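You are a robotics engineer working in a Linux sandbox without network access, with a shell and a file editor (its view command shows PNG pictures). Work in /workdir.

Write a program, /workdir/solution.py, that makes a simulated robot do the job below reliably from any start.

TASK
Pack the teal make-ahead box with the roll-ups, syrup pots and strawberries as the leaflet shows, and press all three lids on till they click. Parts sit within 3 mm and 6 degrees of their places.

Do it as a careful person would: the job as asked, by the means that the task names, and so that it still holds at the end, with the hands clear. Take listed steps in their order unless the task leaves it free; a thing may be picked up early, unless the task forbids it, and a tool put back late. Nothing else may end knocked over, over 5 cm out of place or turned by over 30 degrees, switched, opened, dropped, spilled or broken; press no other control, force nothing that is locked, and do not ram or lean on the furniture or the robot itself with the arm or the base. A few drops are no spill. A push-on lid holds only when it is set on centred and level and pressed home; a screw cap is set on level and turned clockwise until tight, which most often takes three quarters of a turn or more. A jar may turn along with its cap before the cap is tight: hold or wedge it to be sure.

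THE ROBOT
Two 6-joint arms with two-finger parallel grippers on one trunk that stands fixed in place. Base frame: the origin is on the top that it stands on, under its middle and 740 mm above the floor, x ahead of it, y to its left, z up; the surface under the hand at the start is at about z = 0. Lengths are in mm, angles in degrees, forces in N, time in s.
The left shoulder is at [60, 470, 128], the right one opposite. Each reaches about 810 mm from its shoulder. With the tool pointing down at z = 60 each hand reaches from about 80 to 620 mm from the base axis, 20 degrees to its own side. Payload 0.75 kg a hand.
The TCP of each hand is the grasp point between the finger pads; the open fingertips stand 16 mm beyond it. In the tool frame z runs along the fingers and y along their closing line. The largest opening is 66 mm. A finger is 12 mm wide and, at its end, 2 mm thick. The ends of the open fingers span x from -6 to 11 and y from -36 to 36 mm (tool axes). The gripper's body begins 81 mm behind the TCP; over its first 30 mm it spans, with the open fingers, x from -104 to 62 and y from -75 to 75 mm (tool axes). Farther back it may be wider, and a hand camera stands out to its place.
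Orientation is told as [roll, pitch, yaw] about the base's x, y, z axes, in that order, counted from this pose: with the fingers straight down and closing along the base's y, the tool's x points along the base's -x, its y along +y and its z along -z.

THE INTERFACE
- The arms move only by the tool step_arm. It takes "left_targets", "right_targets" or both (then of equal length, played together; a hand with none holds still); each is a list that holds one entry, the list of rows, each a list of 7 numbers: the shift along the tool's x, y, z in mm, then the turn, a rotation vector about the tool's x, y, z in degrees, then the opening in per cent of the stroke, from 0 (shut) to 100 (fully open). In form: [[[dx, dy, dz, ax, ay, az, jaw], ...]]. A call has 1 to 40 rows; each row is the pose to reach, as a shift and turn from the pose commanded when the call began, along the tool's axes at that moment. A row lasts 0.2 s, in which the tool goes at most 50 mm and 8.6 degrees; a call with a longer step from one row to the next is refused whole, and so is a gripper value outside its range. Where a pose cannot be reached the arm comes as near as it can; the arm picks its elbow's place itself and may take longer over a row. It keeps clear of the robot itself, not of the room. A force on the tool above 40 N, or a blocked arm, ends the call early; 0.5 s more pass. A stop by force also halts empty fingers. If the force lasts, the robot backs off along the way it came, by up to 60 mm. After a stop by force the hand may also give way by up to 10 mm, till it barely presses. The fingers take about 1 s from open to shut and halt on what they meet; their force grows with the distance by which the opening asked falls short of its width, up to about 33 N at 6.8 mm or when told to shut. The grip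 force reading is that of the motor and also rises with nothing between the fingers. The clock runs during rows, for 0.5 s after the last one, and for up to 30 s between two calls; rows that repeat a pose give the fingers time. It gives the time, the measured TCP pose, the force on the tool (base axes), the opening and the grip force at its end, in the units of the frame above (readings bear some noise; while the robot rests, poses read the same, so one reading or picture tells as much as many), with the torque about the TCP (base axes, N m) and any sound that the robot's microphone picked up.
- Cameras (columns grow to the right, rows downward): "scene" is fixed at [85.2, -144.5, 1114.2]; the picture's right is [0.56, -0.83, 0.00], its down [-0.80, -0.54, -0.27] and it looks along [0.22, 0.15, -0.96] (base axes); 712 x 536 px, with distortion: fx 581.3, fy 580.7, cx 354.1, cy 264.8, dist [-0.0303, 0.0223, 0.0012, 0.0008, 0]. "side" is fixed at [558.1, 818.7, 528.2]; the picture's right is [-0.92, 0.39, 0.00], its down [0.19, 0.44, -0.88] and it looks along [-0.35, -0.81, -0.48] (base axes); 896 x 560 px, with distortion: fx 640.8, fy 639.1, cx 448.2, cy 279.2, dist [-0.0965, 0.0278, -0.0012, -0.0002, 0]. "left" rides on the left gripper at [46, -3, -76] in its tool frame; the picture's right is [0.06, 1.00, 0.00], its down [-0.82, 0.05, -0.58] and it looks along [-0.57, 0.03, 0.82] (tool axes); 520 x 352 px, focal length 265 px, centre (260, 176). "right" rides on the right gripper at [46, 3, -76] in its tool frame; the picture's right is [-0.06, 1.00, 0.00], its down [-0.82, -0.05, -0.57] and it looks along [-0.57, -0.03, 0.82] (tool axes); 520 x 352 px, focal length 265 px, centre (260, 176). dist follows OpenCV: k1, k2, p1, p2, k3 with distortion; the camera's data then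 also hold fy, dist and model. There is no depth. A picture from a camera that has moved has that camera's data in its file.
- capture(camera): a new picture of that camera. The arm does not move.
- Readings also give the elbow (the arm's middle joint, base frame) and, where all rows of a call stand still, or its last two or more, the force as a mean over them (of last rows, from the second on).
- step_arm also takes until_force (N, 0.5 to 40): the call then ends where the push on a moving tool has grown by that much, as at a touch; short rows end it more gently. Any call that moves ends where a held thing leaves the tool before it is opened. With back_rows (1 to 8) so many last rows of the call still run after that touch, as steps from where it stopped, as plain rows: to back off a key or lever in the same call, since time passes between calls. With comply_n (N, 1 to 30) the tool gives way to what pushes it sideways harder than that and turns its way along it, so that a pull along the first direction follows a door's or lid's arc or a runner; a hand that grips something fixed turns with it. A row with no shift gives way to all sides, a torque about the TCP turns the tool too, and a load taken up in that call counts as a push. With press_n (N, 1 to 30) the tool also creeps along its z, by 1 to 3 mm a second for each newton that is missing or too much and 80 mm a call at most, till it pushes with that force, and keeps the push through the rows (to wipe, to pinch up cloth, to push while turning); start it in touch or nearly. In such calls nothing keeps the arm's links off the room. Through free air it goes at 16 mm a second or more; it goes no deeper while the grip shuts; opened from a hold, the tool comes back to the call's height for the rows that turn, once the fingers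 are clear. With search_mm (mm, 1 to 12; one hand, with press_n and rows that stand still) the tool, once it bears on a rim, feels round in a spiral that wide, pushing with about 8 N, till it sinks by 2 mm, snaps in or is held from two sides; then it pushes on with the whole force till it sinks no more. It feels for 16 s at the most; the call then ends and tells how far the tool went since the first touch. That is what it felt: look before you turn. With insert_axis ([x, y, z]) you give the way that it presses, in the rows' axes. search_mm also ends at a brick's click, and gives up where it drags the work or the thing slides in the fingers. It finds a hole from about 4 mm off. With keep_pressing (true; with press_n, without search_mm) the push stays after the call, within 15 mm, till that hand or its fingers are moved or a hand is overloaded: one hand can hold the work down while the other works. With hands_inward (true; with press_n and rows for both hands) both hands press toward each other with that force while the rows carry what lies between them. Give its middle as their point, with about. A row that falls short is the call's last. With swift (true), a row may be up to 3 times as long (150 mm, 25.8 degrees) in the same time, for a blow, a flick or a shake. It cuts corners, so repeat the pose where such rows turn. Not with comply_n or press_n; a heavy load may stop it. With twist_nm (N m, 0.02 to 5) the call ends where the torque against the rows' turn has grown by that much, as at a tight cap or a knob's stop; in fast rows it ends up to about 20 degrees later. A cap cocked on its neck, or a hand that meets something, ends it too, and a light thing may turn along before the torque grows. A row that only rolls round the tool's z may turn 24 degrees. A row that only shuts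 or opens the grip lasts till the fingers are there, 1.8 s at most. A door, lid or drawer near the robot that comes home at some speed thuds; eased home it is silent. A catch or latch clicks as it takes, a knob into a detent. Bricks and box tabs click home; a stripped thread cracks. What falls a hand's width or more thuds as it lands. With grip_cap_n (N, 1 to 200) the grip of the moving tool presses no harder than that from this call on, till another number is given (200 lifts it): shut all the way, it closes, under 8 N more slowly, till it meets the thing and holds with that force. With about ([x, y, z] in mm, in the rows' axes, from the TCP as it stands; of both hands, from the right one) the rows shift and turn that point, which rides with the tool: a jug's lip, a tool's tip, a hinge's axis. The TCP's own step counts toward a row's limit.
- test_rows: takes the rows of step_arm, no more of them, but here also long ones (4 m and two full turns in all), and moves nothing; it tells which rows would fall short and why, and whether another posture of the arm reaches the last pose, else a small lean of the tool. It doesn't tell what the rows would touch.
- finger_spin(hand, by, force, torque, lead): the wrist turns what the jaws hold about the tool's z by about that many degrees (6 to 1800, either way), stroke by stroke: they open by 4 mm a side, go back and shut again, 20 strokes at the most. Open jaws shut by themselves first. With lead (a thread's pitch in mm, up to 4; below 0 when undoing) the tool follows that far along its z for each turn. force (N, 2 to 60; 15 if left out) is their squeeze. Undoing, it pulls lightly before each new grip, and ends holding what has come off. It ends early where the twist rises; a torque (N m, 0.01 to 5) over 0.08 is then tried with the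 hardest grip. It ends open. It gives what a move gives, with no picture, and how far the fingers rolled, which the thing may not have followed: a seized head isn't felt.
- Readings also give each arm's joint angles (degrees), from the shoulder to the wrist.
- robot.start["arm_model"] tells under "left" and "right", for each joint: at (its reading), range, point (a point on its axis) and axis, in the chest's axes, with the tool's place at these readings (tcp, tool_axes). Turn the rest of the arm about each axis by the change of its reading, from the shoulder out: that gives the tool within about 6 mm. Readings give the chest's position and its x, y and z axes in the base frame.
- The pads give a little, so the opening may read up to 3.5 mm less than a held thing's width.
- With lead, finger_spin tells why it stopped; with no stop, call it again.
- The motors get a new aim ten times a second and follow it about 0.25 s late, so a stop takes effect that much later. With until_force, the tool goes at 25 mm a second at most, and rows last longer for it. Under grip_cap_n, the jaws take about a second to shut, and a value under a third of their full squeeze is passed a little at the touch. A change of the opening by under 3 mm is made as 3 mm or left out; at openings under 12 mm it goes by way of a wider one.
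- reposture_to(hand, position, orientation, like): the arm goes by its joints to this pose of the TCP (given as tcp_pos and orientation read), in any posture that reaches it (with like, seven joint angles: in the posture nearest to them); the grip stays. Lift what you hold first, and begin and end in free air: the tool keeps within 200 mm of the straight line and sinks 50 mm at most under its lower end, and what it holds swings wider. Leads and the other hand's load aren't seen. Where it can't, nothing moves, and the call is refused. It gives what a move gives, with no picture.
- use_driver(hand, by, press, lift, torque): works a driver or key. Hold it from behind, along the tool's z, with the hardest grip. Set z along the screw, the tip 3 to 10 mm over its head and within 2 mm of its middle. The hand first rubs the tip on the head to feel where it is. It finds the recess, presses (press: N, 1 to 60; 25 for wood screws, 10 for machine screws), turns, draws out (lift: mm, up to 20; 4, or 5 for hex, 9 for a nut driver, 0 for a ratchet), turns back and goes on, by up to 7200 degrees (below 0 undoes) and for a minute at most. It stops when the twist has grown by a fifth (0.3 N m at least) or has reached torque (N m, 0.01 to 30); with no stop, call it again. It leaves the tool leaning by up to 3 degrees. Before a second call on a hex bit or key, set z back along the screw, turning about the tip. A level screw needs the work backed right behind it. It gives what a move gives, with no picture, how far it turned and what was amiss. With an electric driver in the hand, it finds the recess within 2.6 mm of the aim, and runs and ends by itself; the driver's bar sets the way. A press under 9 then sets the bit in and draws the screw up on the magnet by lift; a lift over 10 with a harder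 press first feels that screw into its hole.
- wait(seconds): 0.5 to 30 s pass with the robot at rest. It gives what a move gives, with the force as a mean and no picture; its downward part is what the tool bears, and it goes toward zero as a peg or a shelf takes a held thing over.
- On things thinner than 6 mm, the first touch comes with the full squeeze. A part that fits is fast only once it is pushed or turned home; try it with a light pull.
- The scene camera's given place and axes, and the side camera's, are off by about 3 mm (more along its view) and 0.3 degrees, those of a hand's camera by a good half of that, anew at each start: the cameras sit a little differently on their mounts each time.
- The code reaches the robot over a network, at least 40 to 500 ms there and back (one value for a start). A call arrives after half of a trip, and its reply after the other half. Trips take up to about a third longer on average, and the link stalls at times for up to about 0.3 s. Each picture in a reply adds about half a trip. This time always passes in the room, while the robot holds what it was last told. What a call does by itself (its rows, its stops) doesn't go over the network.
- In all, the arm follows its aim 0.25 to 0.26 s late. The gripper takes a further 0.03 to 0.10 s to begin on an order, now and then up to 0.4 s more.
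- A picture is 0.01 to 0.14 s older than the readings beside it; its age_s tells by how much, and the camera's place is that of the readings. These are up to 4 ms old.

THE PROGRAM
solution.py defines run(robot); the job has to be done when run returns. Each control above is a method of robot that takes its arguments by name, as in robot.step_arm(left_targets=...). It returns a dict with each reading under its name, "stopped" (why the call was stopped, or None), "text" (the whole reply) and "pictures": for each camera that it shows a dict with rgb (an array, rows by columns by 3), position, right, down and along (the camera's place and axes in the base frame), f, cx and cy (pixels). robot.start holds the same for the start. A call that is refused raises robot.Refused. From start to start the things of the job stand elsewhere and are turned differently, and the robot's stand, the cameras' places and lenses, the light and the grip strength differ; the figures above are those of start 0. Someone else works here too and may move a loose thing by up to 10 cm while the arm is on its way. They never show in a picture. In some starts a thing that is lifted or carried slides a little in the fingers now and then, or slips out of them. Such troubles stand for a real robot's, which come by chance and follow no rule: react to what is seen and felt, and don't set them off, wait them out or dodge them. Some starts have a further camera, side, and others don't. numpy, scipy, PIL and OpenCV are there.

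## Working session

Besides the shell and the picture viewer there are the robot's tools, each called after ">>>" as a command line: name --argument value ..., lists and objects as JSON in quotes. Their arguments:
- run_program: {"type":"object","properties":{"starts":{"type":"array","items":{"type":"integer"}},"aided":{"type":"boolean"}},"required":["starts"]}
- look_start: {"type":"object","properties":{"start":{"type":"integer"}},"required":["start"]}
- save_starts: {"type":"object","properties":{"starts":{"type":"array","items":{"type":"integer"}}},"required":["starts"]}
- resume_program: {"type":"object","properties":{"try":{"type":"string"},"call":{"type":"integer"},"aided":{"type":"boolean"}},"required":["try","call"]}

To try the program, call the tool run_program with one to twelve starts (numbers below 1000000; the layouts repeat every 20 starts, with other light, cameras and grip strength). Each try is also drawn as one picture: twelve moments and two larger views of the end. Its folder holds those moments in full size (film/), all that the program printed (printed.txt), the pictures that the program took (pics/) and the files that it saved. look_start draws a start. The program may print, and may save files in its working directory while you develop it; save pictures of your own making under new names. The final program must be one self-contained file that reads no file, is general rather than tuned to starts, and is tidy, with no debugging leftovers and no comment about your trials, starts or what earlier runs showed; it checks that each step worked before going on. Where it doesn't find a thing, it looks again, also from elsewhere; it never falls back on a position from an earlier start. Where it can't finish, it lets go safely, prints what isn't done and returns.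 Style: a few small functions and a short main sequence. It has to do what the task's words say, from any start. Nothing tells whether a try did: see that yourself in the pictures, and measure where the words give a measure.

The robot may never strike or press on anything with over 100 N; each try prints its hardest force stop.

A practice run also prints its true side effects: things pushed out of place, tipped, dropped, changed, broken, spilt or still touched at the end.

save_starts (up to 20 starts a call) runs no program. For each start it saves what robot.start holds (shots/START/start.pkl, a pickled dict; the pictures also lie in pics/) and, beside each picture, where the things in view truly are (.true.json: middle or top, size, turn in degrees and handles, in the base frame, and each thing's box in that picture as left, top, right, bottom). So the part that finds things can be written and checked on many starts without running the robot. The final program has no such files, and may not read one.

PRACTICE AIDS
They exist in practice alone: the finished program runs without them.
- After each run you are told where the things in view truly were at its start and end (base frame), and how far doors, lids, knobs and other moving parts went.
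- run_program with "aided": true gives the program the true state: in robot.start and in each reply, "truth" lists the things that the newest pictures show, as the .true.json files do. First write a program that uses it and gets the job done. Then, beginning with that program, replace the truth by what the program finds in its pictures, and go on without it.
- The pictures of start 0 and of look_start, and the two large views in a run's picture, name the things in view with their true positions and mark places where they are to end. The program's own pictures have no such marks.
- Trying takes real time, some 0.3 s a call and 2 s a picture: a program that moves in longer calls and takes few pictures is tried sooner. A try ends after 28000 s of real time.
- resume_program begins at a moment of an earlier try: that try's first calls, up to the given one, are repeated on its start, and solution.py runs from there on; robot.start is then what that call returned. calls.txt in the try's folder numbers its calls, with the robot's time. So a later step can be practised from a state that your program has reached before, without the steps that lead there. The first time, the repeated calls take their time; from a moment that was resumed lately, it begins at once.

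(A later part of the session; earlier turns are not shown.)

```bash
cd /workdir && cat dev/src/c_parts.py dev/src/d_belief.py
```

```text
# ---------------------------------------------------------------- the parts
# A part's origin is the middle of its underside, a roll-up's is on its axis.
# The box's x points to its pot end.

SIGNS = (-1, 1)
TRAY_FLOOR = 4.3


def box_solids():
    solids = wall(rounded(114.8, 93, 6.8, [(-3.2, 0), (0, 3.2), (0, 55.2), (-0.8, 56), (-2.2, 56),
                                           (-3, 55.2), (-3, 0.5)]))
    ring = wall(rounded(21.65, 21.65, 21.65, [(0, 1), (0, 10.9), (-2.15, 10.9), (-2.15, 1)], 4))
    for s in SIGNS:
        solids += [block((17, 58), (s * y - 1.43, s * y + 1.43), (1, 13)) for y in (20.55, 73.55)]
        solids += [block((56.6, 59.4), (s * 19.4, s * 74.7), (1, 13.01))]
        solids += [block((9 + k * 2.6, 9 + k * 5.45), (s * 83.3, s * 91), (1, 42.5)) for k in SIGNS]
        solids += [block((106, 113), (s * 2.6, s * 5.45), (1, 42.5))]
        solids += [piece + (83.5, s * 47, 0) for piece in ring]
    return solids + [block((-112.3, 112.3), (-90.5, 90.5), (0.6, 3))]


def divider_solids(half, ribs):
    plate = np.r_[block((4.7 - half, half - 4.7), (-2, 2), [0]), block((-half, half), (-2, 2), (4.7, 46))]
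    return [plate] + [block((s * 2.6, s * 5.5), (-6, 6), (0.2, 38.5)) for s in SIGNS if ribs]


def rack_solids():
    solids = [block((-54, 54), (-86, 86), (0, 3)), block((-29.8, 29.8), (-1.8, 1.8), (1, 40))]
    for s in SIGNS:
        for k in SIGNS:
            solids += [block((s * 50.9, s * 53.9), (k * 12, k * 79), (1, 12))]
            solids += [block((s * 31.2, s * 36.9), (k * y - 1.85, k * y + 1.85), (1, 15))
                       for y in (10.5, 41.65, 48.6, 79.7)]
    return solids


def roll_solids():
    profile = [(10.7, -47.6), (12.8, -44.8), (12.8, 44.8), (10.7, 47.6)]
    return [lathe(profile)[:, [2, 0, 1]]]


def pot_solids():
    collar = rounded(21.4, 21.4, 21.4, [(0, 26.5), (0, 33), (-1.9, 33), (-1.9, 26.5)], 6)
    return [lathe([(18.3, 0), (19.4, 26.6)])] + wall(collar)


def berry_solids():
    profile = [(7.4, -18.5), (11.1, -17.5), (15.1, -12), (16.6, -5), (15.4, 2), (13.2, 9), (9.7, 16),
               (5.6, 22), (1.5, 23.6)]
    lying = level(-0.5, -0.3, 14.2, -9.3) @ pose(turn=(0, 24.2, 0))
    return [carried(lying, lathe(profile, 24)[:, [2, 0, 1]])]


def handle_solids():
    return [np.vstack(rounded(34.8, 7.8, 2, [(0, 12), (0, 25.3), (-1.7, 27)], 2))]


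def tray_solids():
    rim = [(-1, 0), (0, 3), (0, 9.5), (-1, 10.5), (-2.5, 10.5), (-3.5, 9.5), (-4, 0.2)]
    return wall(rounded(160, 155, 14, rim)) + [np.vstack(rounded(158, 153, 12, [(0, 0.1), (0, TRAY_FLOOR)]))]


def both_fingers(finger, opening):
    return [(np.array(finger) + (0, opening / 2, 0)) * (1, s, 1) for s in SIGNS]


PAD = (3, 0, 16)          # the middle of the fingertips, in the tool's frame
FINGER_OUTLINE = [(8.75, 0, 16), (-1.5, 0, 16), (23.2, 36.7, -60), (-29.85, 7.9, -62)]
FINGER = np.r_[block((-1.5, 8.75), (0, 1.5), [16]), block((-18, 18), (1, 18.5), [-24]),
               block((-28, 29), (2.5, 26), [-48]), block((-22, 22), (3, 26), [-78])]
HAND = [block((-22, 22), (-75, 75), (-105, -78.5)), block((-35, 25), (-30, 30), (-240, -100)),
        block((-104, -30), (-32, 32), (-150, -101))]
CAMERA = block((30, 70), (-24, 24), (-100, -62))
HAND_SKIN = Shape(HAND + [CAMERA], 25).points


@lru_cache
def hand_shape(opening):
    return Shape(both_fingers(FINGER, opening) + HAND + [CAMERA], 5)


def contrast(more, less, gain):
    """A tint that tells how much the colour channels 'more' outweigh the channels 'less'."""
    def tint(colours):
        a, b = colours[..., more].mean(-1), colours[..., less].mean(-1)
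        return gain * (a - b) / (a + b + 20)
    return tint


def teal(colours):
    return np.clip(contrast([1, 2], [0], 5)(colours), -0.1, 1)


def white(colours):
    return np.log(colours.min(-1) + 20)


def syrupy(colours):
    return 1.7 * white(colours) + 2 * RED(colours)


def golden(colours):
    red, green, blue = np.moveaxis(colours, -1, 0)
    hue = (green - blue) / (abs(red - blue) + 3) + 0.3 * blue / (red + 5)
    return np.clip(np.minimum(WARM(colours), 7.5 * (hue - 0.45)), -0.3, 2)


def yellow(colours):
    red, green, blue = np.moveaxis(colours, -1, 0)
    return np.clip(4 * np.minimum(2 * green - red - blue, red - blue) / (green + 20), -0.1, 2.5)


def black(colours):
    return np.clip((110 - colours.max(-1)) / 50, 0, 1)


WARM, COOL, RED = contrast([0], [2], 2.5), contrast([2], [0], 4), contrast([0], [1], 2.5)
TEAL_RANGE = ((160, 200), (0.36, 2), (20, 999))
WHITE_RANGE = ((-99, 999), (-1, 0.36), (105, 999))
ROUND, HALVES = range(0, 360, 15), (0, 180)


@dataclass(eq=False)
class Kind:
    """A kind of thing: how it looks, and how it is held."""

    name: str
    count: int
    solids: list
    tint: object              # a function of colour that falls across its silhouette
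    colour: tuple             # bounds of hue, saturation and value
    coloured: int = 1         # so many of the first solids show that colour
    gloss: float = 0          # what a place counts where glare may have washed that colour out
    clear: tuple = ()         # further solids, which are milky and show no sure outline
    turns: tuple = HALVES     # the turns about z that leave it the same
    twins: tuple = (0,)       # the turns at which it looks much alike
    holds: tuple = ()         # x, y, z where the fingers may close on it, and the yaw of their closing line from y
    past: float = 0           # how far the fingertips go past that point
    width: float = 0          # between the fingers
    squeeze: float = 200      # N
    leans: tuple = ((0, 0),)  # how the tool may lean, sideways and backward
    soft: bool = False        # it flattens in the grip
    vague: float = 0          # the share by which its size may seem to differ
    swing: tuple = (0.3, 2.5, 0.3)  # how far it is apt to turn between the fingers, in the tool's axes
    axes: tuple = (0, 2)      # those of its axes whose direction can be seen

    def __post_init__(self):
        self.shape = Shape(self.solids)
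        self.body = Shape([*self.solids, *self.clear]) if self.clear else self.shape
        self.bottom, self.top = self.body.bounds[[0, -1], 2]

    def doubt(self, shift, rise, tilt):
        """A covariance of its pose, with a yaw that moves its ends about as far as the shift."""
        yaw = 0 if self.turns is ROUND else np.degrees(0.8 * shift / abs(self.shape.bounds[:, :2]).max())
        return variances(shift, shift, rise, tilt, tilt, yaw + 0.1)

    def grips(self):
        """The poses in which the tool can hold it, apart from those that its symmetry gives."""
        spins = HALVES if len(self.turns) == 1 else [0]
        return [level(*hold) @ level(yaw=spin) @ pose(turn=(*lean, 0)) @ DOWN
                @ pose((-PAD[0], 0, self.past - PAD[2]))
                for hold, spin, lean in product(self.holds, spins, self.leans)]

    def fills(self, opening):
        """Whether fingers that have shut to this opening hold it."""
        return max(1.5, self.width - 8) < opening < self.width + 3


TRAY = Kind("tray", 2, tray_solids(), COOL, ((-99, 999), (-1, 0.35), (35, 999)), coloured=16, twins=(0, 90))
BOX = Kind("box", 1, box_solids(), teal, TEAL_RANGE, coloured=16, turns=(0,), twins=HALVES,
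           holds=[(-113.3, 0, 42, 90), (-14, 91.5, 42), (-14, -91.5, 42)], past=12, width=3, swing=(3, 3, 1))
LID = Kind("box lid", 1, handle_solids(), teal, TEAL_RANGE,
           clear=[block((-118.5, 118.5), (-96.5, 96.5), (0, 12))],
           holds=[(0, 0, 21)], past=4, width=15.6, leans=[(0, lean) for lean in (0, -14, 14)])
RACK = Kind("rack", 1, rack_solids(), WARM, ((17, 31), (0.5, 2), (90, 999)),
            holds=[(0, 0, 30)], past=10, width=3.6)
LONG = Kind("long divider", 1, divider_solids(88.5, True), white, WHITE_RANGE,
            holds=[(0, 0, 32)], past=6, width=12, leans=[(0, lean) for lean in (0, -20, 20)])
SHORT = Kind("short divider", 1, divider_solids(50, False), white, WHITE_RANGE,
             holds=[(0, 0, 37)], past=10, width=4, leans=[(0, lean) for lean in (0, -20, 20)])
ROLL = Kind("roll-up", 4, roll_solids(), golden, ((27, 40), (0.56, 2), (40, 999)), axes=(0,),
            holds=[(-12, 0, 0)], past=5, width=25.6, squeeze=4, soft=True, vague=0.015,
            leans=[(lean, 0) for lean in (0, -11, 11, -17, 17)])
CAP = Kind("pot lid", 2, [lathe([(24.1, 0), (24.1, 10.5)])], yellow, ((39, 62), (0.52, 2), (60, 999)),
           turns=ROUND, axes=(2,), holds=[(0, 0, 6)], past=3.5, width=48, squeeze=8,
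           leans=[(0, lean) for lean in (0, 12, 24)])
BERRY = Kind("strawberry", 2, berry_solids(), RED, ((-15, 12), (0.5, 2), (30, 999)),
             turns=(0,), twins=range(0, 360, 30), axes=(0,),
             holds=[(0, 0, 11, 90)], past=4.5, width=43, squeeze=5, swing=(1, 0, 1), vague=0.025,
             leans=[(0, lean) for lean in (0, -10, 10)])
POT = Kind("syrup pot", 2, pot_solids(), syrupy, ((10, 29), (0.45, 2), (40, 999)), turns=ROUND, axes=(2,),
           gloss=0.15, holds=[(0, 0, 29.5)], past=7, width=42, squeeze=8)
KINDS = [TRAY, BOX, LID, RACK, ROLL, CAP, BERRY, LONG, SHORT, POT]


# ---------------------------------------------------------------- what is where

class Belief:
    """A Kalman filter over the poses of cameras and things and the errors of the arms."""

    def __init__(self):
        self.links, self.doubt = [], np.zeros((0, 0))

    def add(self, link, doubt):
        self.links.append(link)
        self.doubt = block_diag(self.doubt, doubt)
        return slice(len(self.doubt) - len(doubt), len(self.doubt))

    def between(self, camera, thing):
        """The thing's pose in the camera, its slopes in the filter's state, and its covariance."""
        place = thing.place()
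        J = thing.slopes(place) - camera.slopes(place)
        T = inv(camera.place()) @ place
        shake = adjoint(inv(T)) @ variances(0.2, 0.2, 0.3, 0.05, 0.05, 0.05) @ adjoint(inv(T)).T
        misfit = variances(*[norm(T[:3, 3]) / 1200] * 3, 0.1, 0.1, 0.1)
        misfit[:3, :3] += np.outer(inv(T)[:3, 3], inv(T)[:3, 3]) * thing.vague ** 2
        return T, J, J @ self.doubt @ J.T + shake + misfit

    def update(self, camera, thing, fit):
        so_far = np.zeros(len(self.doubt))
        for _ in range(3):
            T, J, spread = self.between(camera, thing)
            gain = self.doubt @ J.T @ inv(np.eye(6) + fit.information @ spread)
            total = gain @ (fit.information @ (twist(inv(T) @ fit.pose) + J @ so_far) + fit.pull)
            for link in self.links:
                link.correct((total - so_far)[link.span])
            so_far = total
        self.doubt -= gain @ fit.information @ J @ self.doubt
        self.doubt = (self.doubt + self.doubt.T) / 2


class Link:
    """A frame with an uncertain pose, fixed in the room or riding on a parent link."""

    def __init__(self, belief, T, doubt, parent=None, vague=0):
        self.belief, self.pose, self.parent, self.vague = belief, T, parent, vague
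        self.span = belief.add(self, doubt)

    def place(self):
        return self.parent.place() @ self.pose if self.parent else self.pose

    def ancestors(self):
        return [self.parent, *self.parent.ancestors()] if self.parent else []

    def own_slopes(self):
        return np.eye(6)

    def slopes(self, frame):
        """How a frame that rides on this link moves with the filter's state."""
        J = self.parent.slopes(frame) if self.parent else np.zeros((6, len(self.belief.doubt)))
        J[:, self.span] = adjoint(inv(frame) @ self.place()) @ self.own_slopes()
        return J

    def correct(self, step):
        self.pose = nudged(self.pose, step)

    def loosen(self, doubt):
        self.belief.doubt[self.span, self.span] += doubt

    def restart(self, T, doubt, parent=None):
        self.pose, self.parent = T, parent
        self.belief.doubt[self.span] = self.belief.doubt[:, self.span] = 0
        self.loosen(doubt)
```

```bash
cd /workdir && cat dev/src/e_arm.py dev/src/f_room.py
```

```text
# ---------------------------------------------------------------- the arms

SHOULDERS = {"left": (60, 470, 128), "right": (60, -470, 128)}
JOINTS = [((0, 0, 0), 2), ((0, 0, 0), 1), ((59.55, 0, 300), 1),
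          ((0, 0, 200), 2), ((0, 0, 100), 1), ((0, 0, 104.8), 2)]
MASSES = [(0.8, (0, 0, 0)), (0.8, (20, 0, 210)), (0.32, (0, 0, 105)),
          (0.41, (0, 0, 50)), (0.12, (0, 0, 45)), (0.8, (10, 0, 0))]
SAG = np.array([0, 0.14, 0.13, 0.4, 0.4, 0])    # degrees for each N m
WRIST = 199.8             # from the wrist's middle to the TCP
REACH = 604               # from the shoulder to the wrist's middle
STROKE = 66


class Setback(Exception):
    """A step went wrong and may be tried again."""


class Stuck(Exception):
    """The job cannot go on."""


def joint_frames(side, angles):
    """The frames of the six joints, and last that of the tool."""
    frames = [pose(SHOULDERS[side])]
    for angle, (offset, axis) in zip(angles, JOINTS):
        frames.append(frames[-1] @ pose(offset, np.eye(3)[axis] * angle))
    return frames[1:] + [frames[-1] @ pose((0, 0, 95))]


def wrist_of(side, tool):
    return tool[:3, 3] - WRIST * tool[:3, 2] - SHOULDERS[side]


def joint_angles(side, tool):
    wrist = wrist_of(side, tool)
    upper, fore, crank = np.hypot(59.55, 300), 300, np.arctan2(59.55, 300)
    bend = np.arccos(np.clip((wrist @ wrist - upper ** 2 - fore ** 2) / (2 * upper * fore), -1, 1))
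    waist = np.arctan2(wrist[1], wrist[0])
    shoulder = (np.arctan2(norm(wrist[:2]), wrist[2]) - crank
                - np.arctan2(fore * np.sin(bend), upper + fore * np.cos(bend)))
    forearm = Rotation.from_euler("ZY", [waist, shoulder + bend + crank]).as_matrix()
    hand = Rotation.from_matrix(forearm.T @ tool[:3, :3]).as_euler("ZYZ")
    return np.degrees([waist, shoulder, bend + crank, *hand])


def gravity_torques(frames):
    centres = np.array([carried(frame, centre) for frame, (_, centre) in zip(frames, MASSES)])
    weights = np.outer([mass for mass, _ in MASSES], (0, 0, -9.81e-3))
    return np.array([frames[j][:3, axis] @ np.cross(centres[j:] - frames[j][:3, 3], weights[j:]).sum(0)
                     for j, (_, axis) in enumerate(JOINTS)])


class Arm(Link):
    """An arm whose link is its tool's true pose.

    Its errors are six joint offsets, three joints' sag under gravity and its base's shift.
    It commands each joint ahead of its goal by what friction will hold back.
    """

    def __init__(self, robot, side, belief):
        self.robot, self.side = robot, side
        self.errors = np.r_[np.zeros(6), -0.06, -0.08, -0.2, np.zeros(3)]
        super().__init__(belief, None, variances(1.5, 1.5, 1.5, 3, 2, 2.5, 0.05, 0.08, 0.2, 2, 1.5, 1.8))
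        self.read(robot.start)
        self.mount = inv(self.read_pose) @ View(robot.start["pictures"][side]).told_pose
        self.aim, self.jaw, self.clicked = self.read_pose, STROKE, False
        self.way = np.zeros(6)                      # how each joint turned last, from -1 to 1
        self.friction = np.array([0.1, 0.25, 0.42, 0.16, 0.22, 0.18])
        self.lag_doubt = np.array([variances(1, s) for s in (0.04, 0.25, 0.15, 0.05, 0.06, 0.05)])

    def read(self, reply):
        turn = Rotation.from_euler("xyz", reply[self.side + "_orientation"], degrees=True)
        self.opening = reply[self.side + "_opening"]
        self.take_reading(pose(reply[self.side + "_tcp_pos"], turn.as_rotvec(degrees=True)) @ DOWN)

    def take_reading(self, tool):
        self.read_pose, self.angles = tool, joint_angles(self.side, tool)
        self.torques = gravity_torques(joint_frames(self.side, self.angles))
        self.correct(0)

    def bias(self, torques):
        return self.errors[:6] + np.r_[0, self.errors[6:9], 0, 0] * torques

    def correct(self, step):
        self.errors = self.errors + step
        self.frames = joint_frames(self.side, self.angles + self.bias(self.torques))
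        self.pose = pose(self.errors[9:]) @ self.frames[-1]

    def own_slopes(self):
        back = inv(self.frames[-1])
        turns = np.array([adjoint(back @ frame)[:, 3 + axis]
                          for frame, (_, axis) in zip(self.frames, JOINTS)]).T
        return np.c_[turns, (turns * self.torques)[:, 1:4], adjoint(back)[:, :3]]

    def readings_for(self, tool):
        """The joint readings at which the tool truly has this pose, and the torques there."""
        angles = joint_angles(self.side, pose(-self.errors[9:]) @ tool)
        torques = gravity_torques(joint_frames(self.side, angles))
        return angles - self.bias(torques), torques

    def strain(self, tool):
        """Grows as a pose comes nearer to the arm's limits, the trunk or a side wall; 1 is too near."""
        angles = self.readings_for(tool)[0]
        frames, shoulder = joint_frames(self.side, angles), SHOULDERS[self.side]
        knuckles = carried(frames[-1], block((-28, 28), (-58, 58), [-50]))
        limits = [(norm(wrist_of(self.side, tool)) - 400) / 200,
                  (170 - norm((knuckles - shoulder)[:, :2], axis=1).min()) / 66,
                  (105 - norm(carried(tool, HAND_SKIN)[:, :2], axis=1).min()) / 50,
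                  (abs(carried(frames[1], (0, 0, 300))[1]) - abs(shoulder[1])) / 110,
                  (angles[4] - 60) / 62, abs(angles[3]) / 150, abs(angles[5]) / 168]
        return norm(np.maximum(limits, 0), 12)

    def within_reach(self, tool):
        wrist = wrist_of(self.side, tool)
        return pose(wrist * min(0, REACH / norm(wrist) - 1)) @ tool

    def lead(self, torques):
        return self.way * (self.friction + [0, 0.07 * abs(torques[1]), 0, 0, 0, 0]) - SAG * torques

    def learn_lag(self, travel):
        """After a free move: corrects the friction and what the robot is taken to aim at."""
        aimed = joint_angles(self.side, self.aim)
        for j, miss in enumerate(aimed - self.angles - self.lead(self.torques)):
            doubt, slopes = self.lag_doubt[j], np.array([1, self.way[j]])
            doubt[0, 0] += 0.12 ** 2 + (0.12 * min(travel / 200, 1)) ** 2 + 25 * (abs(miss) > 1.2)
            gain = doubt @ slopes / (slopes @ doubt @ slopes + 0.2 ** 2)
            doubt -= np.outer(gain, slopes @ doubt)
            aimed[j] -= gain[0] * miss
            self.friction[j] += gain[1] * miss
        self.aim = joint_frames(self.side, aimed)[-1]

    def route(self, goals, pace):
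        """Tool poses through the goals, with the wrist swinging round the shoulder and rolling the way it can."""
        here, poses = self.pose, []
        for goal in goals:
            spin = wrap(heading(goal) - heading(here))
            a, b = joint_angles(self.side, here), joint_angles(self.side, goal)
            spin += 360 * np.round(((b[0] - b[5]) - (a[0] - a[5]) - spin) / 360)
            lean = twist(inv(level(yaw=spin) @ here) @ goal)[3:]
            shift = goal[:3, 3] - here[:3, 3]
            first, last = (complex(*wrist_of(self.side, T)[:2]) for T in (here, goal))
            n = int(max(norm(shift) / pace, (abs(spin) + norm(lean)) / 6)) + 1
            for part in np.arange(1, n + 1) / n:
                between = level(yaw=spin * part) @ here @ pose(turn=lean * part)
                between[2, 3] = here[2, 3] + shift[2] * part
                wrist = first * (last / first) ** part
                between[:2, 3] += (wrist.real, wrist.imag) - wrist_of(self.side, between)[:2]
                poses.append(between)
            here = goal
        return poses

    def send(self, aims, **options):
        """Commands these poses one after the other, in as many calls as it takes."""
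        steps, aims = [], [self.within_reach(aim) for aim in aims]
        for last, aim in zip([self.aim] + aims, aims):
            step = twist(inv(last) @ aim)
            n = int(max(norm(step[:3]) / 48, norm(step[3:]) / 8.3)) + 1
            steps += [nudged(last, step * k / n) for k in range(1, n + 1)]
        for k in range(0, len(steps), 40):
            rows = [[*twist(inv(self.aim) @ aim).tolist(), 100 * self.jaw / STROKE] for aim in steps[k:k + 40]]
            try:
                reply = self.robot.step_arm(**{self.side + "_targets": [rows]}, **options)
            except self.robot.Refused as reason:
                raise Setback(reason) from reason
            self.read(reply)
            self.clicked |= any(word in str(reply.get("heard")) for word in ("snap", "click"))
            self.aim = self.read_pose if reply["stopped"] else steps[k:k + 40][-1]
            if reply["stopped"]:
                self.lag_doubt[:, 0, 0] += 1
                raise Setback(reply["stopped"])

    def move(self, *goals, pace=30, touch=False, **options):
        """Takes the tool through these true poses; with touch, it may be held up on the way."""
        start, last, aims = self.pose, self.angles, []
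        for tool in self.route(goals, pace):
            angles, torques = self.readings_for(tool)
            self.way, last = np.clip(self.way + (angles - last) / 0.1, -1, 1), angles
            aims.append(joint_frames(self.side, angles + self.lead(torques))[-1])
        self.send(aims + aims[-1:], **options)
        travel = norm(twist(inv(start) @ self.pose) * (1, 1, 1, 2, 2, 2))
        self.loosen(variances(*[0.02] * 6, 0, 0, 0, 0.1, 0.1, 0.1) * travel / 100)
        if not touch:
            self.learn_lag(travel)

    def miss(self, goal):
        return self.pose[:3, 3] - goal[:3, 3]

    def steer(self, goal):
        """After a move in touch: makes up for a sideways miss in the moves to come."""
        self.aim = pose(0.7 * np.clip(self.miss(goal), -4, 4) * (1, 1, 0)) @ self.aim

    def settle(self, goal):
        """Creeps through free air to within a millimetre of a pose."""
        for _ in range(3):
            if norm(self.miss(goal) * (1, 1, 0.5)) > 1:
                self.move(goal, pace=3)

    def travel(self, goal, height=100, **options):
        """Goes to a pose, crossing the table no lower than this height."""
        z = max(height, min(self.pose[2, 3], goal[2, 3]))
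        self.move(*[raised(T, z - T[2, 3]) for T in (self.pose, goal) if T[2, 3] < z - 3], goal, **options)
        if norm(self.miss(goal)) > 6:
            self.move(goal, **options)
        if norm(self.miss(goal)) > 10:
            raise Setback(f"the {self.side} hand falls short")

    def draw_back(self, distance):
        """Backs out of a contact along the tool's axis, and finds out what the robot then aims at."""
        self.send([self.aim @ pose((0, 0, -distance * part / 6)) for part in (1, 2, 3, 4, 5, 6, 6)])
        self.way[1:3] = -1
        self.learn_lag(300)

    def set_jaw(self, jaw, **options):
        self.jaw = float(np.clip(jaw, 0, STROKE))
        self.send([self.aim] * 2, **options)

    def viewpoint(self, target, yaw, slant, distance):
        """The tool pose whose camera looks at a point along the heading yaw, slant off the plumb line."""
        camera = level(*target, yaw) @ pose(turn=(0, -slant, 0)) @ pose((0, 0, distance))
        return camera @ pose(turn=(0, 23, 0)) @ DOWN @ pose(-self.mount[:3, 3])

    def overview(self, target, swerve=0, slant=30, distance=320):
        """An easy viewpoint on a point, about this far round from the line from the shoulder to it."""
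        x, y, _ = np.subtract(target, SHOULDERS[self.side])
        yaw = np.degrees(np.arctan2(y, x)) + swerve
        return min((self.viewpoint(target, yaw + more, slant, distance) for more in (0, -30, 30, -70, 70)),
                   key=lambda tool: max(self.strain(tool), 0.8))

    def park(self):
        out = np.sign(SHOULDERS[self.side][1])
        self.travel(level(250, 490 * out, 250, -50 * out) @ DOWN)


# ---------------------------------------------------------------- looking

Shot = namedtuple("Shot", "camera view hands")
Sighting = namedtuple("Sighting", "score sure place doubt")


class Thing(Link):
    def __init__(self, belief, kind):
        super().__init__(belief, level(300, 0, -100), np.zeros((6, 6)), vague=kind.vague)
        self.kind, self.known = kind, False
        self.slacks = []          # covariances of what may befall it unseen, the likeliest first
        self.rough = False        # only the scene camera has told its place
        self.origin = None        # where it was taken from
        self.hunches = []         # poses at which to try it when it is lost
        self.tried = []           # the tool poses in which a hand has come for it in vain

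    def rest(self, place, doubt, parent=None):
        """Takes it to stand free at about this place in the room."""
        self.restart(inv(parent.place()) @ place if parent else place, doubt, parent)
        self.slacks = [self.kind.doubt(5, 0, 0)]
        if self.kind is not BOX and not parent:
            self.slacks.append(self.kind.doubt(5, 4, 5))

    def lose(self):
        self.rest(self.place(), np.zeros((6, 6)))
        self.known = False

    def span_z(self):
        """The heights of its lowest and its highest point."""
        heights = carried(self.place(), np.vstack(self.kind.body.corners))[:, 2]
        return heights.min(), heights.max()

    def covers(self, place):
        """Whether a place lies within its bounds, seen from above."""
        return (abs((inv(self.place()) @ place)[:2, 3]) < self.kind.body.bounds[-1, :2]).all()

    def overlaps(self, place, other):
        """Whether at this place its middle would be within the bounds of a thing that cannot bear it."""
        bearers = [TRAY] + [BOX, RACK] * (self.origin is not None) + [POT] * (self.kind is CAP)
        if self in other.ancestors() or other.kind in bearers and other.kind is not self.kind:
            return False
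        middle, bounds = carried(inv(other.place()) @ place, self.kind.shape.bounds.mean(0)), other.kind.body.bounds
        return (abs(middle - bounds.mean(0)) < np.ptp(bounds, axis=0) / 2 + 2).all()

    def hold(self, arm, grip):
        """Takes it to be centred between the fingers, which have closed at about this grip."""
        kind, pinch = self.kind, adjoint(grip @ pose(PAD) @ level(z=-self.kind.past))
        off = twist(inv(arm.place()) @ self.place() @ grip) * (1, 0, 1, 0, 1, 0)
        doubt = variances(0.7, 0.2, 0.7, 0.4, 1, 0.3 if kind.squeeze > 10 else 1)
        self.restart(nudged(np.eye(4), off) @ inv(grip), pinch @ doubt @ pinch.T, arm)
        self.tried = []
        self.slacks = [pinch @ variances(4.5, 0.3, 5.5, *np.multiply(kind.swing, k)) @ pinch.T for k in (1, 3)]

    def held(self):
        return isinstance(self.parent, Arm)

    def bears(self):
        return any(link.parent is self for link in self.belief.links)

    def shape(self):
        """Its shape, flattened if it is soft and between the fingers."""
        if not (self.kind.soft and self.held()):
            return self.kind.shape
        flat, turn = np.clip(self.parent.opening / self.kind.width, 0.7, 1), self.pose[:3, :3]
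        return Shape([solid @ turn.T * (1, flat, flat ** -0.5) @ turn for solid in self.kind.solids])


class Room:
    """The robot, its cameras and the things round it."""

    def __init__(self, robot):
        self.robot, self.belief = robot, Belief()
        self.arms = {side: Arm(robot, side, self.belief) for side in SHOULDERS}
        self.cameras = {side: Link(self.belief, arm.mount, variances(2, 2, 2.5, 0.25, 0.25, 0.25), arm)
                        for side, arm in self.arms.items()}
        self.cameras["scene"] = Link(self.belief, View(robot.start["pictures"]["scene"]).told_pose,
                                     variances(0, 0, 10, 0, 0, 0))
        self.things = [Thing(self.belief, kind) for kind in KINDS for _ in range(kind.count)]
        self.box = next(thing for thing in self.things if thing.kind is BOX)
        self.shots = {}           # the newest of each camera

    def other(self, arm):
        return next(other for other in self.arms.values() if other is not arm)

    def load(self, arm):
        return next((thing for thing in self.things if thing.parent is arm), None)

    def free_arms(self):
        return [arm for arm in self.arms.values() if not self.load(arm)]

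    def clicked(self):
        return any(arm.clicked for arm in self.arms.values())

    def known(self, but=None):
        return [thing for thing in self.things if thing.known and thing is not but]

    def capture(self, name):
        view = View(self.robot.capture(camera=name)["pictures"][name])
        if name in self.arms:
            self.arms[name].take_reading(view.told_pose @ inv(self.arms[name].mount))
        hands = [(arm, Shape(both_fingers(FINGER, arm.opening) + HAND, 100)) for arm in self.arms.values()]
        self.shots[name] = Shot(self.cameras[name], view, hands)
        return self.shots[name]

    def calibrate_mount(self, side):
        """The open fingers show how a hand's camera sits on its mount."""
        arm, shot = self.arms[side], self.capture(side)
        fingers = Link(self.belief, np.eye(4), np.zeros((6, 6)), arm)
        T, _, doubt = self.belief.between(shot.camera, fingers)
        fit = match(shot.view, Shape(both_fingers(FINGER_OUTLINE, arm.opening)), black, T, doubt)
        if fit and fit.share > 0.6:
            self.belief.update(shot.camera, fingers, fit)

    def fit(self, shot, thing, slack=0):
        back = inv(shot.camera.place())
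        covers = [(other.kind.body, back @ other.place(), 0.7) for other in self.known(but=thing)]
        covers += [(shape, back @ arm.place(), 1.0) for arm, shape in shot.hands]
        T, _, doubt = self.belief.between(shot.camera, thing)
        return match(shot.view, thing.shape(), thing.kind.tint, T, doubt + slack, covers)

    def measure(self, shot, thing, slacks=()):
        """True if a thing is seen, False if it is plainly missing, else None.

        It is taken to have moved within the first slack if that fits clearly better,
        and within a later one only if nothing else fits.
        """
        best, taken = self.fit(shot, thing), 0
        if best is None:
            return None
        seen = max(best.share, best.score) > 0.5 and best.surprise < 20
        for slack in slacks:
            fit = self.fit(shot, thing, slack)
            gain = fit and min(50, best.length / 3.3) * (fit.score - best.score) - (fit.surprise - best.surprise) / 2
            if fit and fit.share > 0.62 and fit.score > 0.5 and gain > 6:
                best, taken, seen = fit, slack, True
            if seen:
                break
        if not seen:
            return False if best.share < 0.35 and best.score < 0.5 else None
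        thing.loosen(taken + thing.rough * thing.kind.doubt(30, 0, 0))
        thing.rough = False
        self.belief.update(shot.camera, thing, best)
        return True

    def look(self, name, *focus):
        """Measures what a camera sees and seeks the lost things in focus; tells what was seen."""
        shot, seen = self.capture(name), {}
        for thing in sorted(self.known(), key=lambda t: (t is not self.box, t in focus[-1:], t not in focus)):
            if name in self.arms and thing.kind is not TRAY:
                seen[thing] = self.measure(shot, thing, thing.slacks if thing in focus else ())
        for thing in focus:
            if not thing.known:
                seen[thing] = self.seek(shot, thing)
        return seen

    def clearance(self, shape, T, but):
        """How near a shape at T comes to the things in the room."""
        gaps = [15]
        for thing in self.known(but):
            body, there = thing.kind.body, inv(thing.place()) @ T
            if but not in thing.ancestors():
                gaps += [body.gap(carried(there, shape.points)), shape.gap(carried(inv(there), body.points))]
        return min(gaps)

    def standing(self, kind, x, y, yaw):
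        """The pose of a thing that stands here on the table, a tray or the box."""
        floor = TRAY_FLOOR * any(other.kind is TRAY and other.covers(level(x, y)) for other in self.known())
        if self.box.known and self.box.covers(level(x, y)):
            floor = 49 if kind is LID else 4
        return level(x, y, floor * (1.7 if kind is ROLL else 1) - kind.bottom, yaw)

    def vacant(self, thing, place):
        return not any(thing.overlaps(place, other) for other in self.known())

    def guesses(self, thing, eye, place):
        """The poses, with their covariances, in which a thing would look from the point eye as it does at this place.

        What has been carried may have fallen on top of what the box holds.
        """
        kind = thing.kind
        options = [(place, kind.doubt(5, 2.5 if kind is ROLL else 0.4, 0.2))]
        taken = any(other.kind is kind and other.covers(place) for other in self.known())
        if thing.origin is not None and self.box.known and self.box.bears() and not taken:
            ray = eye - carried(place, kind.shape.bounds.mean(0))
            heaps = [pose(ray * height / ray[2]) @ place for height in (16, 32, 48)]
            options += [(heap, kind.doubt(5, 5, 8)) for heap in heaps if self.box.covers(heap)]
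        return [(guess @ level(yaw=twin), doubt) for (guess, doubt), twin in product(options, kind.twins)
                if self.vacant(thing, guess @ level(yaw=twin))]

    def sight(self, shot, thing, guess, doubt):
        """How well a lost thing fits near a guess."""
        thing.rest(guess, doubt)
        fit = self.fit(shot, thing)
        if fit is None:
            return Sighting(0, False, guess, doubt)
        place = shot.camera.place() @ fit.pose
        place = place if doubt[3, 3] > 1 else upright(place, guess[2, 3])
        vacant = self.vacant(thing, place)
        return Sighting(fit.score * vacant, vacant and max(fit.share, fit.score) > 0.55, place, doubt)

    def sightings(self, shot, thing):
        """The best fit of a lost thing at each hunch and at each likely place, the best of them first."""
        kind, camera, last = thing.kind, shot.camera.place(), thing.place()
        places = thing.hunches + [self.standing(kind, *place) for place in likely_places(shot.view, camera, kind)]
        groups = filter(None, (self.guesses(thing, camera[:3, 3], place) for place in places))
        found = []
        for rank, group in enumerate(islice(groups, len(thing.hunches) + max(5, 12 // len(kind.twins)))):
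            if thing is self.box and thing.origin is not None:
                group = [guess for guess in group if abs(wrap(heading(guess[0]) - heading(last))) <= 90]
            best = max((self.sight(shot, thing, *guess) for guess in group), key=lambda sighting: sighting.score)
            found.append(best._replace(score=best.score - 0.05 * min(rank, 3)))
        thing.rest(last, np.zeros((6, 6)))
        return sorted(found, key=lambda sighting: -sighting.score)

    def seek(self, shot, thing):
        """Takes a lost thing to be where it fits best, if it fits well enough."""
        best = next((sighting for sighting in self.sightings(shot, thing) if sighting.sure), None)
        if best is None:
            return False
        thing.rest(best.place, best.doubt, self.box if self.box.known and self.box.covers(best.place) else None)
        thing.known, thing.rough, thing.hunches = True, thing is not self.box, []
        if shot.camera.parent:
            self.measure(shot, thing)
        return True
```

```bash
cd /workdir && cat dev/src/g_job.py
```

```text
# ---------------------------------------------------------------- finding

STATIONS = [(x, y, 10) for x, y in product((380, 200), (-340, -110, 110, 340))]


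def visit(room, arm, target, *focus, **view):
    """Looks at a point with a hand's camera, the other hand being out of the way."""
    other, tool = room.other(arm), arm.overview(target, **view)
    if apart(other.pose, tool) < 280:
        other.park()
    arm.jaw = STROKE
    arm.travel(tool)
    room.look(arm.side, *focus)


def spot(room, thing, target, swerve):
    """Seeks a lost thing round a point, with the free hand that gets there best."""
    arm = min(room.free_arms(), key=lambda arm: arm.strain(arm.overview(target)))
    visit(room, arm, target, thing, swerve=swerve)
    return thing.known


def whereabouts(room, thing):
    """Points at which to seek a lost thing: its last place, those that the scene camera hints at, the whole table."""
    last = (*thing.place()[:2, 3], 10)
    if thing.place()[2, 3] > -50:
        yield last
    for arm in room.arms.values():
        arm.park()
    hints = [sighting.place for sighting in room.sightings(room.capture("scene"), thing)[:3]]
    thing.hunches = thing.hunches[:1] + hints
    yield from (hint[:3, 3] for hint in hints)
    yield from sorted(STATIONS, key=lambda station: norm(np.subtract(station, last)))


def find(room, thing):
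    """Seeks a thing if it is lost; a find counts once a second look, centred on it, bears it out."""
    for arm in room.arms.values():
        load = room.load(arm)
        if load and not thing.known and not room.look(room.other(arm).side, thing)[thing] and load.kind is LID:
            put_back(room, arm)
    targets = whereabouts(room, thing)
    while not thing.known:
        target = next(targets, None)
        if target is None:
            raise Stuck(f"the {thing.kind.name} is nowhere to be seen")
        if spot(room, thing, target, 0):
            thing.hunches = [thing.place()]
            thing.lose()
            spot(room, thing, thing.place()[:3, 3], 40)


def survey(room):
    """Finds the things and calibrates each arm by looking at them from several sides."""
    for arm in room.arms.values():
        arm.park()
        room.calibrate_mount(arm.side)
    room.look("scene", *room.things)
    find(room, room.box)
    for arm in room.arms.values():
        middle = carried(room.box.place(), (0, 0, 30))
        for swerve, slant, distance in ((0, 35, 320), (-40, 42, 290), (40, 42, 290)):
            visit(room, arm, middle, room.box, swerve=swerve, slant=slant, distance=distance)
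        visit(room, arm, middle * (1, 1, 0) + np.multiply(SHOULDERS[arm.side], (0, 0.65, 0)))
        arm.park()
    for thing in room.things:
        if thing.kind is not TRAY:
            find(room, thing)


# ---------------------------------------------------------------- planning

CARRY = 80                # how high the underside of a carried thing is


@dataclass(eq=False)
class Seat:
    """Where a part belongs, on the part in the seat base or else on the table."""

    kind: Kind
    base: object
    pose: np.ndarray
    meet: float           # from this far above it, the part may touch something
    drop: float = -1      # this far above it, the part is let go
    play: float = 3       # how far it may lie off sideways
    snaps: bool = False
    thing: Thing = None
    tries: int = 0
    done: bool = False

    def place(self):
        """Its pose in the room; where a loose base lies off its own place, it meets that halfway."""
        if not self.base:
            return self.pose
        base = upright(self.base.thing.place(), 0)
        off = (self.base.place() - base)[:2, 3] if self.base.drop > 0 else np.zeros(2)
        return level(*off / 2) @ base @ self.pose

    def bases(self):
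        return [*self.base.bases(), self.base.thing] if self.base else []

    def jostle(self):
        """Allows for what it stands on having been nudged."""
        for base in self.bases():
            base.loosen(base.kind.doubt(0.8, 0, 0))

    def tool(self, turn, height=0):
        """The pose of the tool that holds the part here."""
        return raised(self.place() @ level(yaw=turn) @ inv(self.thing.pose), height)

    def offset(self):
        """How far the part is off: sideways, upward at its highest end, and in angle."""
        kind, T = self.kind, inv(self.place()) @ self.thing.place()
        cosine = max(min(level(yaw=turn)[:3, k] @ T[:3, k] for k in kind.axes) for turn in kind.turns)
        ends = kind.shape.bounds[-1, :2] * (1, 2 in kind.axes)
        return np.array([norm(T[:2, 3]), T[2, 3] + abs(T[2, :2]) @ ends, np.degrees(np.arccos(min(cosine, 1)))])

    def filled(self, margin=0):
        return (self.offset() < np.add((self.play, 3.5, 4.5), np.multiply((0.2, 0, 0.3), self.tries)) + margin).all()

    def nearly_filled(self):
        return self.drop > 0 and (self.offset() < (15, 4, 35)).all()

    def upset(self):
        """Whether the empty box has been moved well away, or a part that lies loose in its seat has been nudged."""
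        if not self.base:
            return self.done and not self.thing.bears() and not self.filled(15)
        return self.done and self.drop > 0 and not self.filled(0.5)


def free_spot(room):
    """The place for the box, clear of other things, where both hands reach it best."""
    slab = Shape([BOX.shape.bounds], 8)
    spots = [level(x, y, 0, -90) for x, y in product(range(175, 330, 5), range(-65, 130, 5))]
    spots.sort(key=lambda spot: apart(spot, level(195, 5)))
    return next((spot for spot in spots if room.clearance(slab, spot, room.box) > 12), upright(room.box.place(), 0))


def elbow_room(room, thing, tool, jaw):
    """How near the hand comes to the neighbours of a thing."""
    return room.clearance(hand_shape(round(jaw)), tool, thing)


def jaw_for(room, thing, tool):
    """The widest opening round a thing that its neighbours allow."""
    jaws = np.minimum(thing.kind.width + np.array([16, 12, 9, 6, 4]), STROKE)
    gaps = np.array([elbow_room(room, thing, tool, jaw) for jaw in jaws])
    return jaws[np.argmax(gaps >= min(2, gaps.max() - 0.3))]


def awkwardness(room, arm, thing, tool):
    strain = max(arm.strain(tool), arm.strain(raised(tool, CARRY)))
    if strain > 1.3:
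        return 10 * strain
    gaps = np.array([elbow_room(room, thing, tool, thing.kind.width + more) for more in (-2, 7)])
    return strain ** 4 + (np.maximum(5 - gaps, 0) ** 2).sum() / 60


def swerve_cost(arm, A, B):
    """A small cost for how far the wrist rolls between two tool poses."""
    return abs(joint_angles(arm.side, A)[5] - joint_angles(arm.side, B)[5]) / 1500


def plan(room, seat):
    """The arm and the grip that suit both where the part is and where it goes."""
    thing, options = seat.thing, []
    for arm, grip in product(room.free_arms(), seat.kind.grips()):
        grips = [level(yaw=turn) @ grip for turn in seat.kind.turns]
        ends = [(awkwardness(room, arm, thing, seat.place() @ grip), seat.place() @ grip) for grip in grips]
        ends = sorted(ends, key=lambda end: end[0])[:4]
        for grip in grips:
            tool = upright(thing.place()) @ grip
            cost = awkwardness(room, arm, thing, tool) + min(c + swerve_cost(arm, tool, end) for c, end in ends)
            cost += apart(tool, arm.pose) / 2000 + swerve_cost(arm, arm.pose, tool) / 2
            cost += 0.3 * sum(norm(twist(inv(tool) @ failed)) < 20 for failed in thing.tried)
            cost += 0.2 * norm(grip[:2, 2])
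            options.append((cost, arm, grip))
    return min(options, key=lambda option: option[0])[1:]


# ---------------------------------------------------------------- handling

def backed(tool, height):
    """The tool drawn back along its axis till its tips are at least this high."""
    return tool @ pose((0, 0, max(0, height - carried(tool, PAD)[2]) / tool[2, 2]))


def watch(room, arm, seat, busy=None):
    """Posts a hand where it sees a seat from the side; parks it if it holds something or would be in the way."""
    post = arm.viewpoint((*seat.place()[:2, 3], 50), -110 * np.sign(SHOULDERS[arm.side][1]), 55, 350)
    if room.load(arm) or busy is not None and apart(post, busy) < 150:
        arm.park()
    elif norm(arm.miss(post)) > 25:
        arm.jaw = STROKE
        arm.travel(post)


def inspect(room, arm, seat, verdict=None):
    """Measures a part at its seat with the hand over it and with the other one.

    Tells whether the part is seen, plainly missing (False) or neither, counting in an earlier verdict.
    """
    part, bases = seat.thing, seat.bases()
    near = room.look(arm.side, *bases, part)
    far = room.look(room.other(arm).side, *bases, *[part] * (part.held() or not near.get(part)))
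    if part.held():
        room.measure(room.shots[arm.side], part)
    hidden = part.kind is LID and room.box.covers(part.place())
    insist(room.box, hidden or either(near.get(room.box), far.get(room.box)) is not False)
    return either(verdict, near.get(part), far.get(part))


def either(*verdicts):
    return max((verdict for verdict in verdicts if verdict is not None), default=None)


def insist(thing, there):
    if not there:
        thing.lose()
        raise Setback(f"the {thing.kind.name} is not where it was")


def approach(room, arm, seat, grip):
    """Brings the open hand over a part and measures it, from high and from low."""
    thing = seat.thing
    thing.tried.append(upright(thing.place()) @ grip)
    hover = backed(thing.tried[-1], thing.span_z()[1] + 85)
    watch(room, room.other(arm), seat, hover)
    arm.jaw = STROKE
    arm.travel(min(hover @ pose((35, 0, 0)), hover, key=lambda tool: max(arm.strain(tool), 0.9)))
    verdict = room.look(arm.side, *thing.ancestors(), thing)[thing]
    insist(thing, verdict or thing.parent)
    arm.move(backed(upright(thing.place()) @ grip, max(CARRY, thing.span_z()[1] + 18)))
    if thing.parent:
        insist(thing, inspect(room, arm, seat, verdict) is not False)
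    else:
        insist(thing, room.look(arm.side, thing)[thing])


def grasp(room, arm, thing, grip):
    """Closes the hand on the thing below it."""
    kind, tool = thing.kind, upright(thing.place()) @ grip
    arm.set_jaw(jaw_for(room, thing, tool))
    arm.move(backed(tool, thing.span_z()[1] + 5), pace=8, until_force=15)
    insist(thing, room.look(arm.side, thing)[thing] is not False)
    tool = upright(thing.place()) @ grip
    arm.move(tool, pace=5, touch=True, until_force=15)
    if norm(arm.miss(tool)) > 4.5:
        raise Setback(f"the fingers do not get round the {kind.name}")
    arm.set_jaw(0, grip_cap_n=kind.squeeze)
    if not kind.fills(arm.opening):
        raise Setback(f"the fingers have missed the {kind.name}")
    thing.origin = upright(thing.place())
    thing.hold(arm, grip)


def pick_up(room, arm, thing, grip):
    grasp(room, arm, thing, grip)
    arm.move(raised(arm.pose, 25), pace=6, touch=True)
    room.look(arm.side, thing)


def wiggle(arm, goal, radius):
    """Circles the tips round a goal, by the wrist alone."""
    angles = np.arange(1, 13) * np.pi / 5
    sizes = np.degrees(radius / 240) * np.r_[0.5, np.ones(9), 0.5, 0]
    turns = sizes[:, None] * np.c_[np.sin(angles), np.cos(angles), 2 * np.sin(1.5 * angles)]
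    arm.move(*[goal @ pose((0, 0, -WRIST)) @ pose(turn=turn) @ pose((0, 0, WRIST)) for turn in turns], touch=True)


def carry(room, arm, seat):
    """Brings the part in a hand just over its seat; gives the turn in which it will go in."""
    thing = seat.thing
    turn = min(seat.kind.turns, key=lambda turn: awkwardness(room, arm, thing, seat.tool(turn))
               + swerve_cost(arm, arm.pose, seat.tool(turn)))
    top = CARRY - seat.pose[2, 3] - seat.kind.bottom
    arm.move(raised(arm.pose, max(0, CARRY - thing.span_z()[0])), pace=10, touch=True)
    aside = [220 * np.sign(SHOULDERS[arm.side][1])] * (seat.kind is LID)    # the lid will hide the box
    for y in [*aside, 0]:
        arm.move(level(y=y) @ seat.tool(turn, top), pace=15)
        watch(room, room.other(arm), seat)
        inspect(room, arm, seat)
    thing.hunches = [seat.place() @ level(yaw=turn)]
    for height in (seat.meet + 14, seat.meet + 4):
        arm.move(seat.tool(turn, min(height, top)), pace=6)
    inspect(room, arm, seat)
    if not thing.kind.fills(arm.opening):
        raise Setback(f"the {thing.kind.name} has left the fingers")
    return turn


def lower(room, arm, seat, turn, height):
    """Takes the part in a hand down to a height over its seat, wiggling it if it catches."""
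    for radius in (0, 1, 1.8, 2.6, 3.4):
        goal = seat.tool(turn, height)
        if radius:
            wiggle(arm, goal, radius)
        else:
            arm.move(goal, pace=3, touch=True)
        arm.steer(goal)
        if height > seat.meet:
            return
        if radius or height > seat.meet - 6.5 or height == seat.drop > 0:
            seat.jostle()
            inspect(room, arm, seat)
        if not seat.base or seat.offset()[1] < max(height, 1.5) + 1.5 + 1.5 * seat.tries:
            return
    raise Setback(f"the {seat.kind.name} does not go in")


def insert(room, arm, seat):
    """Takes the part in a hand to its seat and lowers it in, in steps too short to push hard."""
    turn = carry(room, arm, seat)
    for height in [seat.meet + 2, *np.arange(seat.meet - 5.5, seat.drop + 1, -7), seat.drop]:
        lower(room, arm, seat, turn, height)
        if seat.drop < 0 and height < seat.meet and seat.offset()[0] > seat.play + 0.5 + 0.5 * seat.tries:
            raise Setback(f"the {seat.kind.name} goes in beside its slot")
    if seat.drop > 0:
        arm.settle(seat.tool(turn, seat.drop))


def let_go(room, arm, thing, z, base=None):
    """Opens the fingers round a thing, which settles at about the height z, and draws them back."""
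    arm.set_jaw(jaw_for(room, thing, arm.pose))
    doubt = BOX.doubt(3, 0.3, 0.15) if thing is room.box else thing.kind.doubt(1.2, 0.8, 0.8)
    thing.rest(upright(thing.place(), z), doubt, base)
    arm.move(backed(arm.pose, max(CARRY, thing.span_z()[1] + 18)), pace=8, touch=True)


def shift(room, arm, seat, grip):
    """Moves a part that lies loose in its seat to its place, the fingers no deeper than when they let it go."""
    grasp(room, arm, seat.thing, raised(grip, seat.drop))
    turn = min(seat.kind.turns, key=lambda turn: abs(wrap(heading(seat.tool(turn)) - heading(arm.pose))))
    arm.move(seat.tool(turn, 1.5), pace=2, touch=True)
    inspect(room, arm, seat)
    arm.settle(seat.tool(turn, 1.5))


def put_back(room, arm):
    """Sets what a hand holds down where it was taken from."""
    thing = room.load(arm)
    height = arm.pose[2, 3] + CARRY - thing.span_z()[0]
    arm.travel(thing.origin @ inv(thing.pose), height, pace=10, touch=True)
    let_go(room, arm, thing, thing.origin[2, 3])


def press(room, arm, seat):
    """Presses on the middle of a lid with the shut fingers, harder and harder till it clicks."""
    lid = seat.thing
    tools = [level(*carried(lid.place(), (0, 0, lid.kind.top)), yaw) @ DOWN @ pose(-np.array(PAD)) for yaw in ROUND]
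    tool = min(tools, key=lambda tool: max(arm.strain(tool), 0.7) + swerve_cost(arm, arm.pose, tool)
               - elbow_room(room, lid, tool, 8) / 50)
    arm.jaw = 8
    arm.move(backed(tool, lid.span_z()[1] + 40))
    arm.move(raised(tool, 4), pace=6)
    arm.move(raised(tool, -3), pace=3, touch=True)
    for force in (20, 26, 30):
        if not arm.clicked:
            arm.send([arm.aim] * 25, press_n=force)
    arm.draw_back(80)
    seat.jostle()


def recover(room):
    """After a setback: notes what has left the fingers, and draws low hands back."""
    for arm in room.arms.values():
        thing = room.load(arm)
        if thing:
            arm.set_jaw(0)
            if not thing.kind.fills(arm.opening):
                thing.lose()
        if carried(arm.pose, PAD)[2] < CARRY + 30:
            if arm.jaw == 0 and not room.load(arm):
                arm.set_jaw(arm.opening + 9)
            arm.draw_back(70)


def attempt(room, seat):
    """Takes the next step toward filling a seat."""
    thing = seat.thing
    find(room, thing)
    arm = thing.parent
    if not thing.held():
        arm, grip = plan(room, seat)
        approach(room, arm, seat, grip)
        if seat.filled():
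            if seat.snaps and not room.clicked():
                press(room, arm, seat)
            seat.done = not seat.snaps or room.clicked()
            if seat.done:
                return
            arm, grip = plan(room, seat)
            approach(room, arm, seat, grip)
    seat.tries = min(seat.tries + 1, 4)
    if seat.nearly_filled() and not thing.held():
        shift(room, arm, seat, grip)
    else:
        if not thing.held():
            pick_up(room, arm, thing, grip)
        insert(room, arm, seat)
    let_go(room, arm, thing, seat.pose[2, 3], seat.base and seat.base.thing)
    seat.jostle()


def fill(room, seat, taken):
    """Gets a part that isn't taken into a seat, trying again after setbacks."""
    spare = [thing for thing in room.things if thing.kind is seat.kind and thing not in taken]
    seat.thing = seat.thing or min(spare, key=lambda thing: (not thing.known, apart(thing.place(), seat.place())))
    seat.done = False
    for arm in room.arms.values():
        arm.clicked = False
    for _ in range(10):
        try:
            find(room, room.box)
            if seat.base and seat.base.upset():
                fill(room, seat.base, taken)
            attempt(room, seat)
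        except Setback as trouble:
            print("Setback:", trouble)
            recover(room)
        if seat.done:
            seat.thing.tried = []
            return
    raise Stuck(f"the {seat.kind.name} could not be put in place")


# ---------------------------------------------------------------- the job

def leaflet():
    """The seats in the leaflet's order."""
    box = Seat(BOX, None, level(), 10, play=15)
    rack = Seat(RACK, box, level(-54, 0, 4.3), 51.7, drop=1.5, play=1.2)
    pots = [Seat(POT, box, level(83.2, y, 4.4), 6.6) for y in (47, -47)]
    return [box, Seat(LONG, box, level(8.7, 0, 4, 90), 38.5, play=2),
            Seat(SHORT, box, level(61.1, 0, 4), 38.5, play=2), rack,
            *[Seat(ROLL, rack, level(0, y, 20.5), 9, drop=3, play=1.8) for y in (64.15, -64.15, 26.1, -26.1)],
            *pots, *[Seat(CAP, pot, level(z=30.8), 6.2, snaps=True) for pot in pots],
            *[Seat(BERRY, box, level(36.8, y, 4, 90), 9, drop=3, play=2) for y in (47, -47)],
            Seat(LID, box, level(z=49), 7, play=6, snaps=True)]


def finish(room):
    """Sets down whatever is still held, and parks the hands."""
    for arm in room.arms.values():
        try:
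            if room.load(arm):
                put_back(room, arm)
            arm.park()
        except Setback as trouble:
            print("Setback:", trouble)


def run(robot):
    room, seats = Room(robot), leaflet()
    try:
        survey(room)
        seats[0].pose = free_spot(room)
        for seat in seats:
            for due in [*filter(Seat.upset, seats), seat]:
                fill(room, due, [other.thing for other in seats])
    except (Setback, Stuck) as trouble:
        print("Stopped:", trouble)
    finish(room)
    undone = [seat.kind.name for seat in seats if not seat.done]
    print("Not done: " + ", ".join(undone) if undone else "The box is packed and its three lids have clicked.")
```

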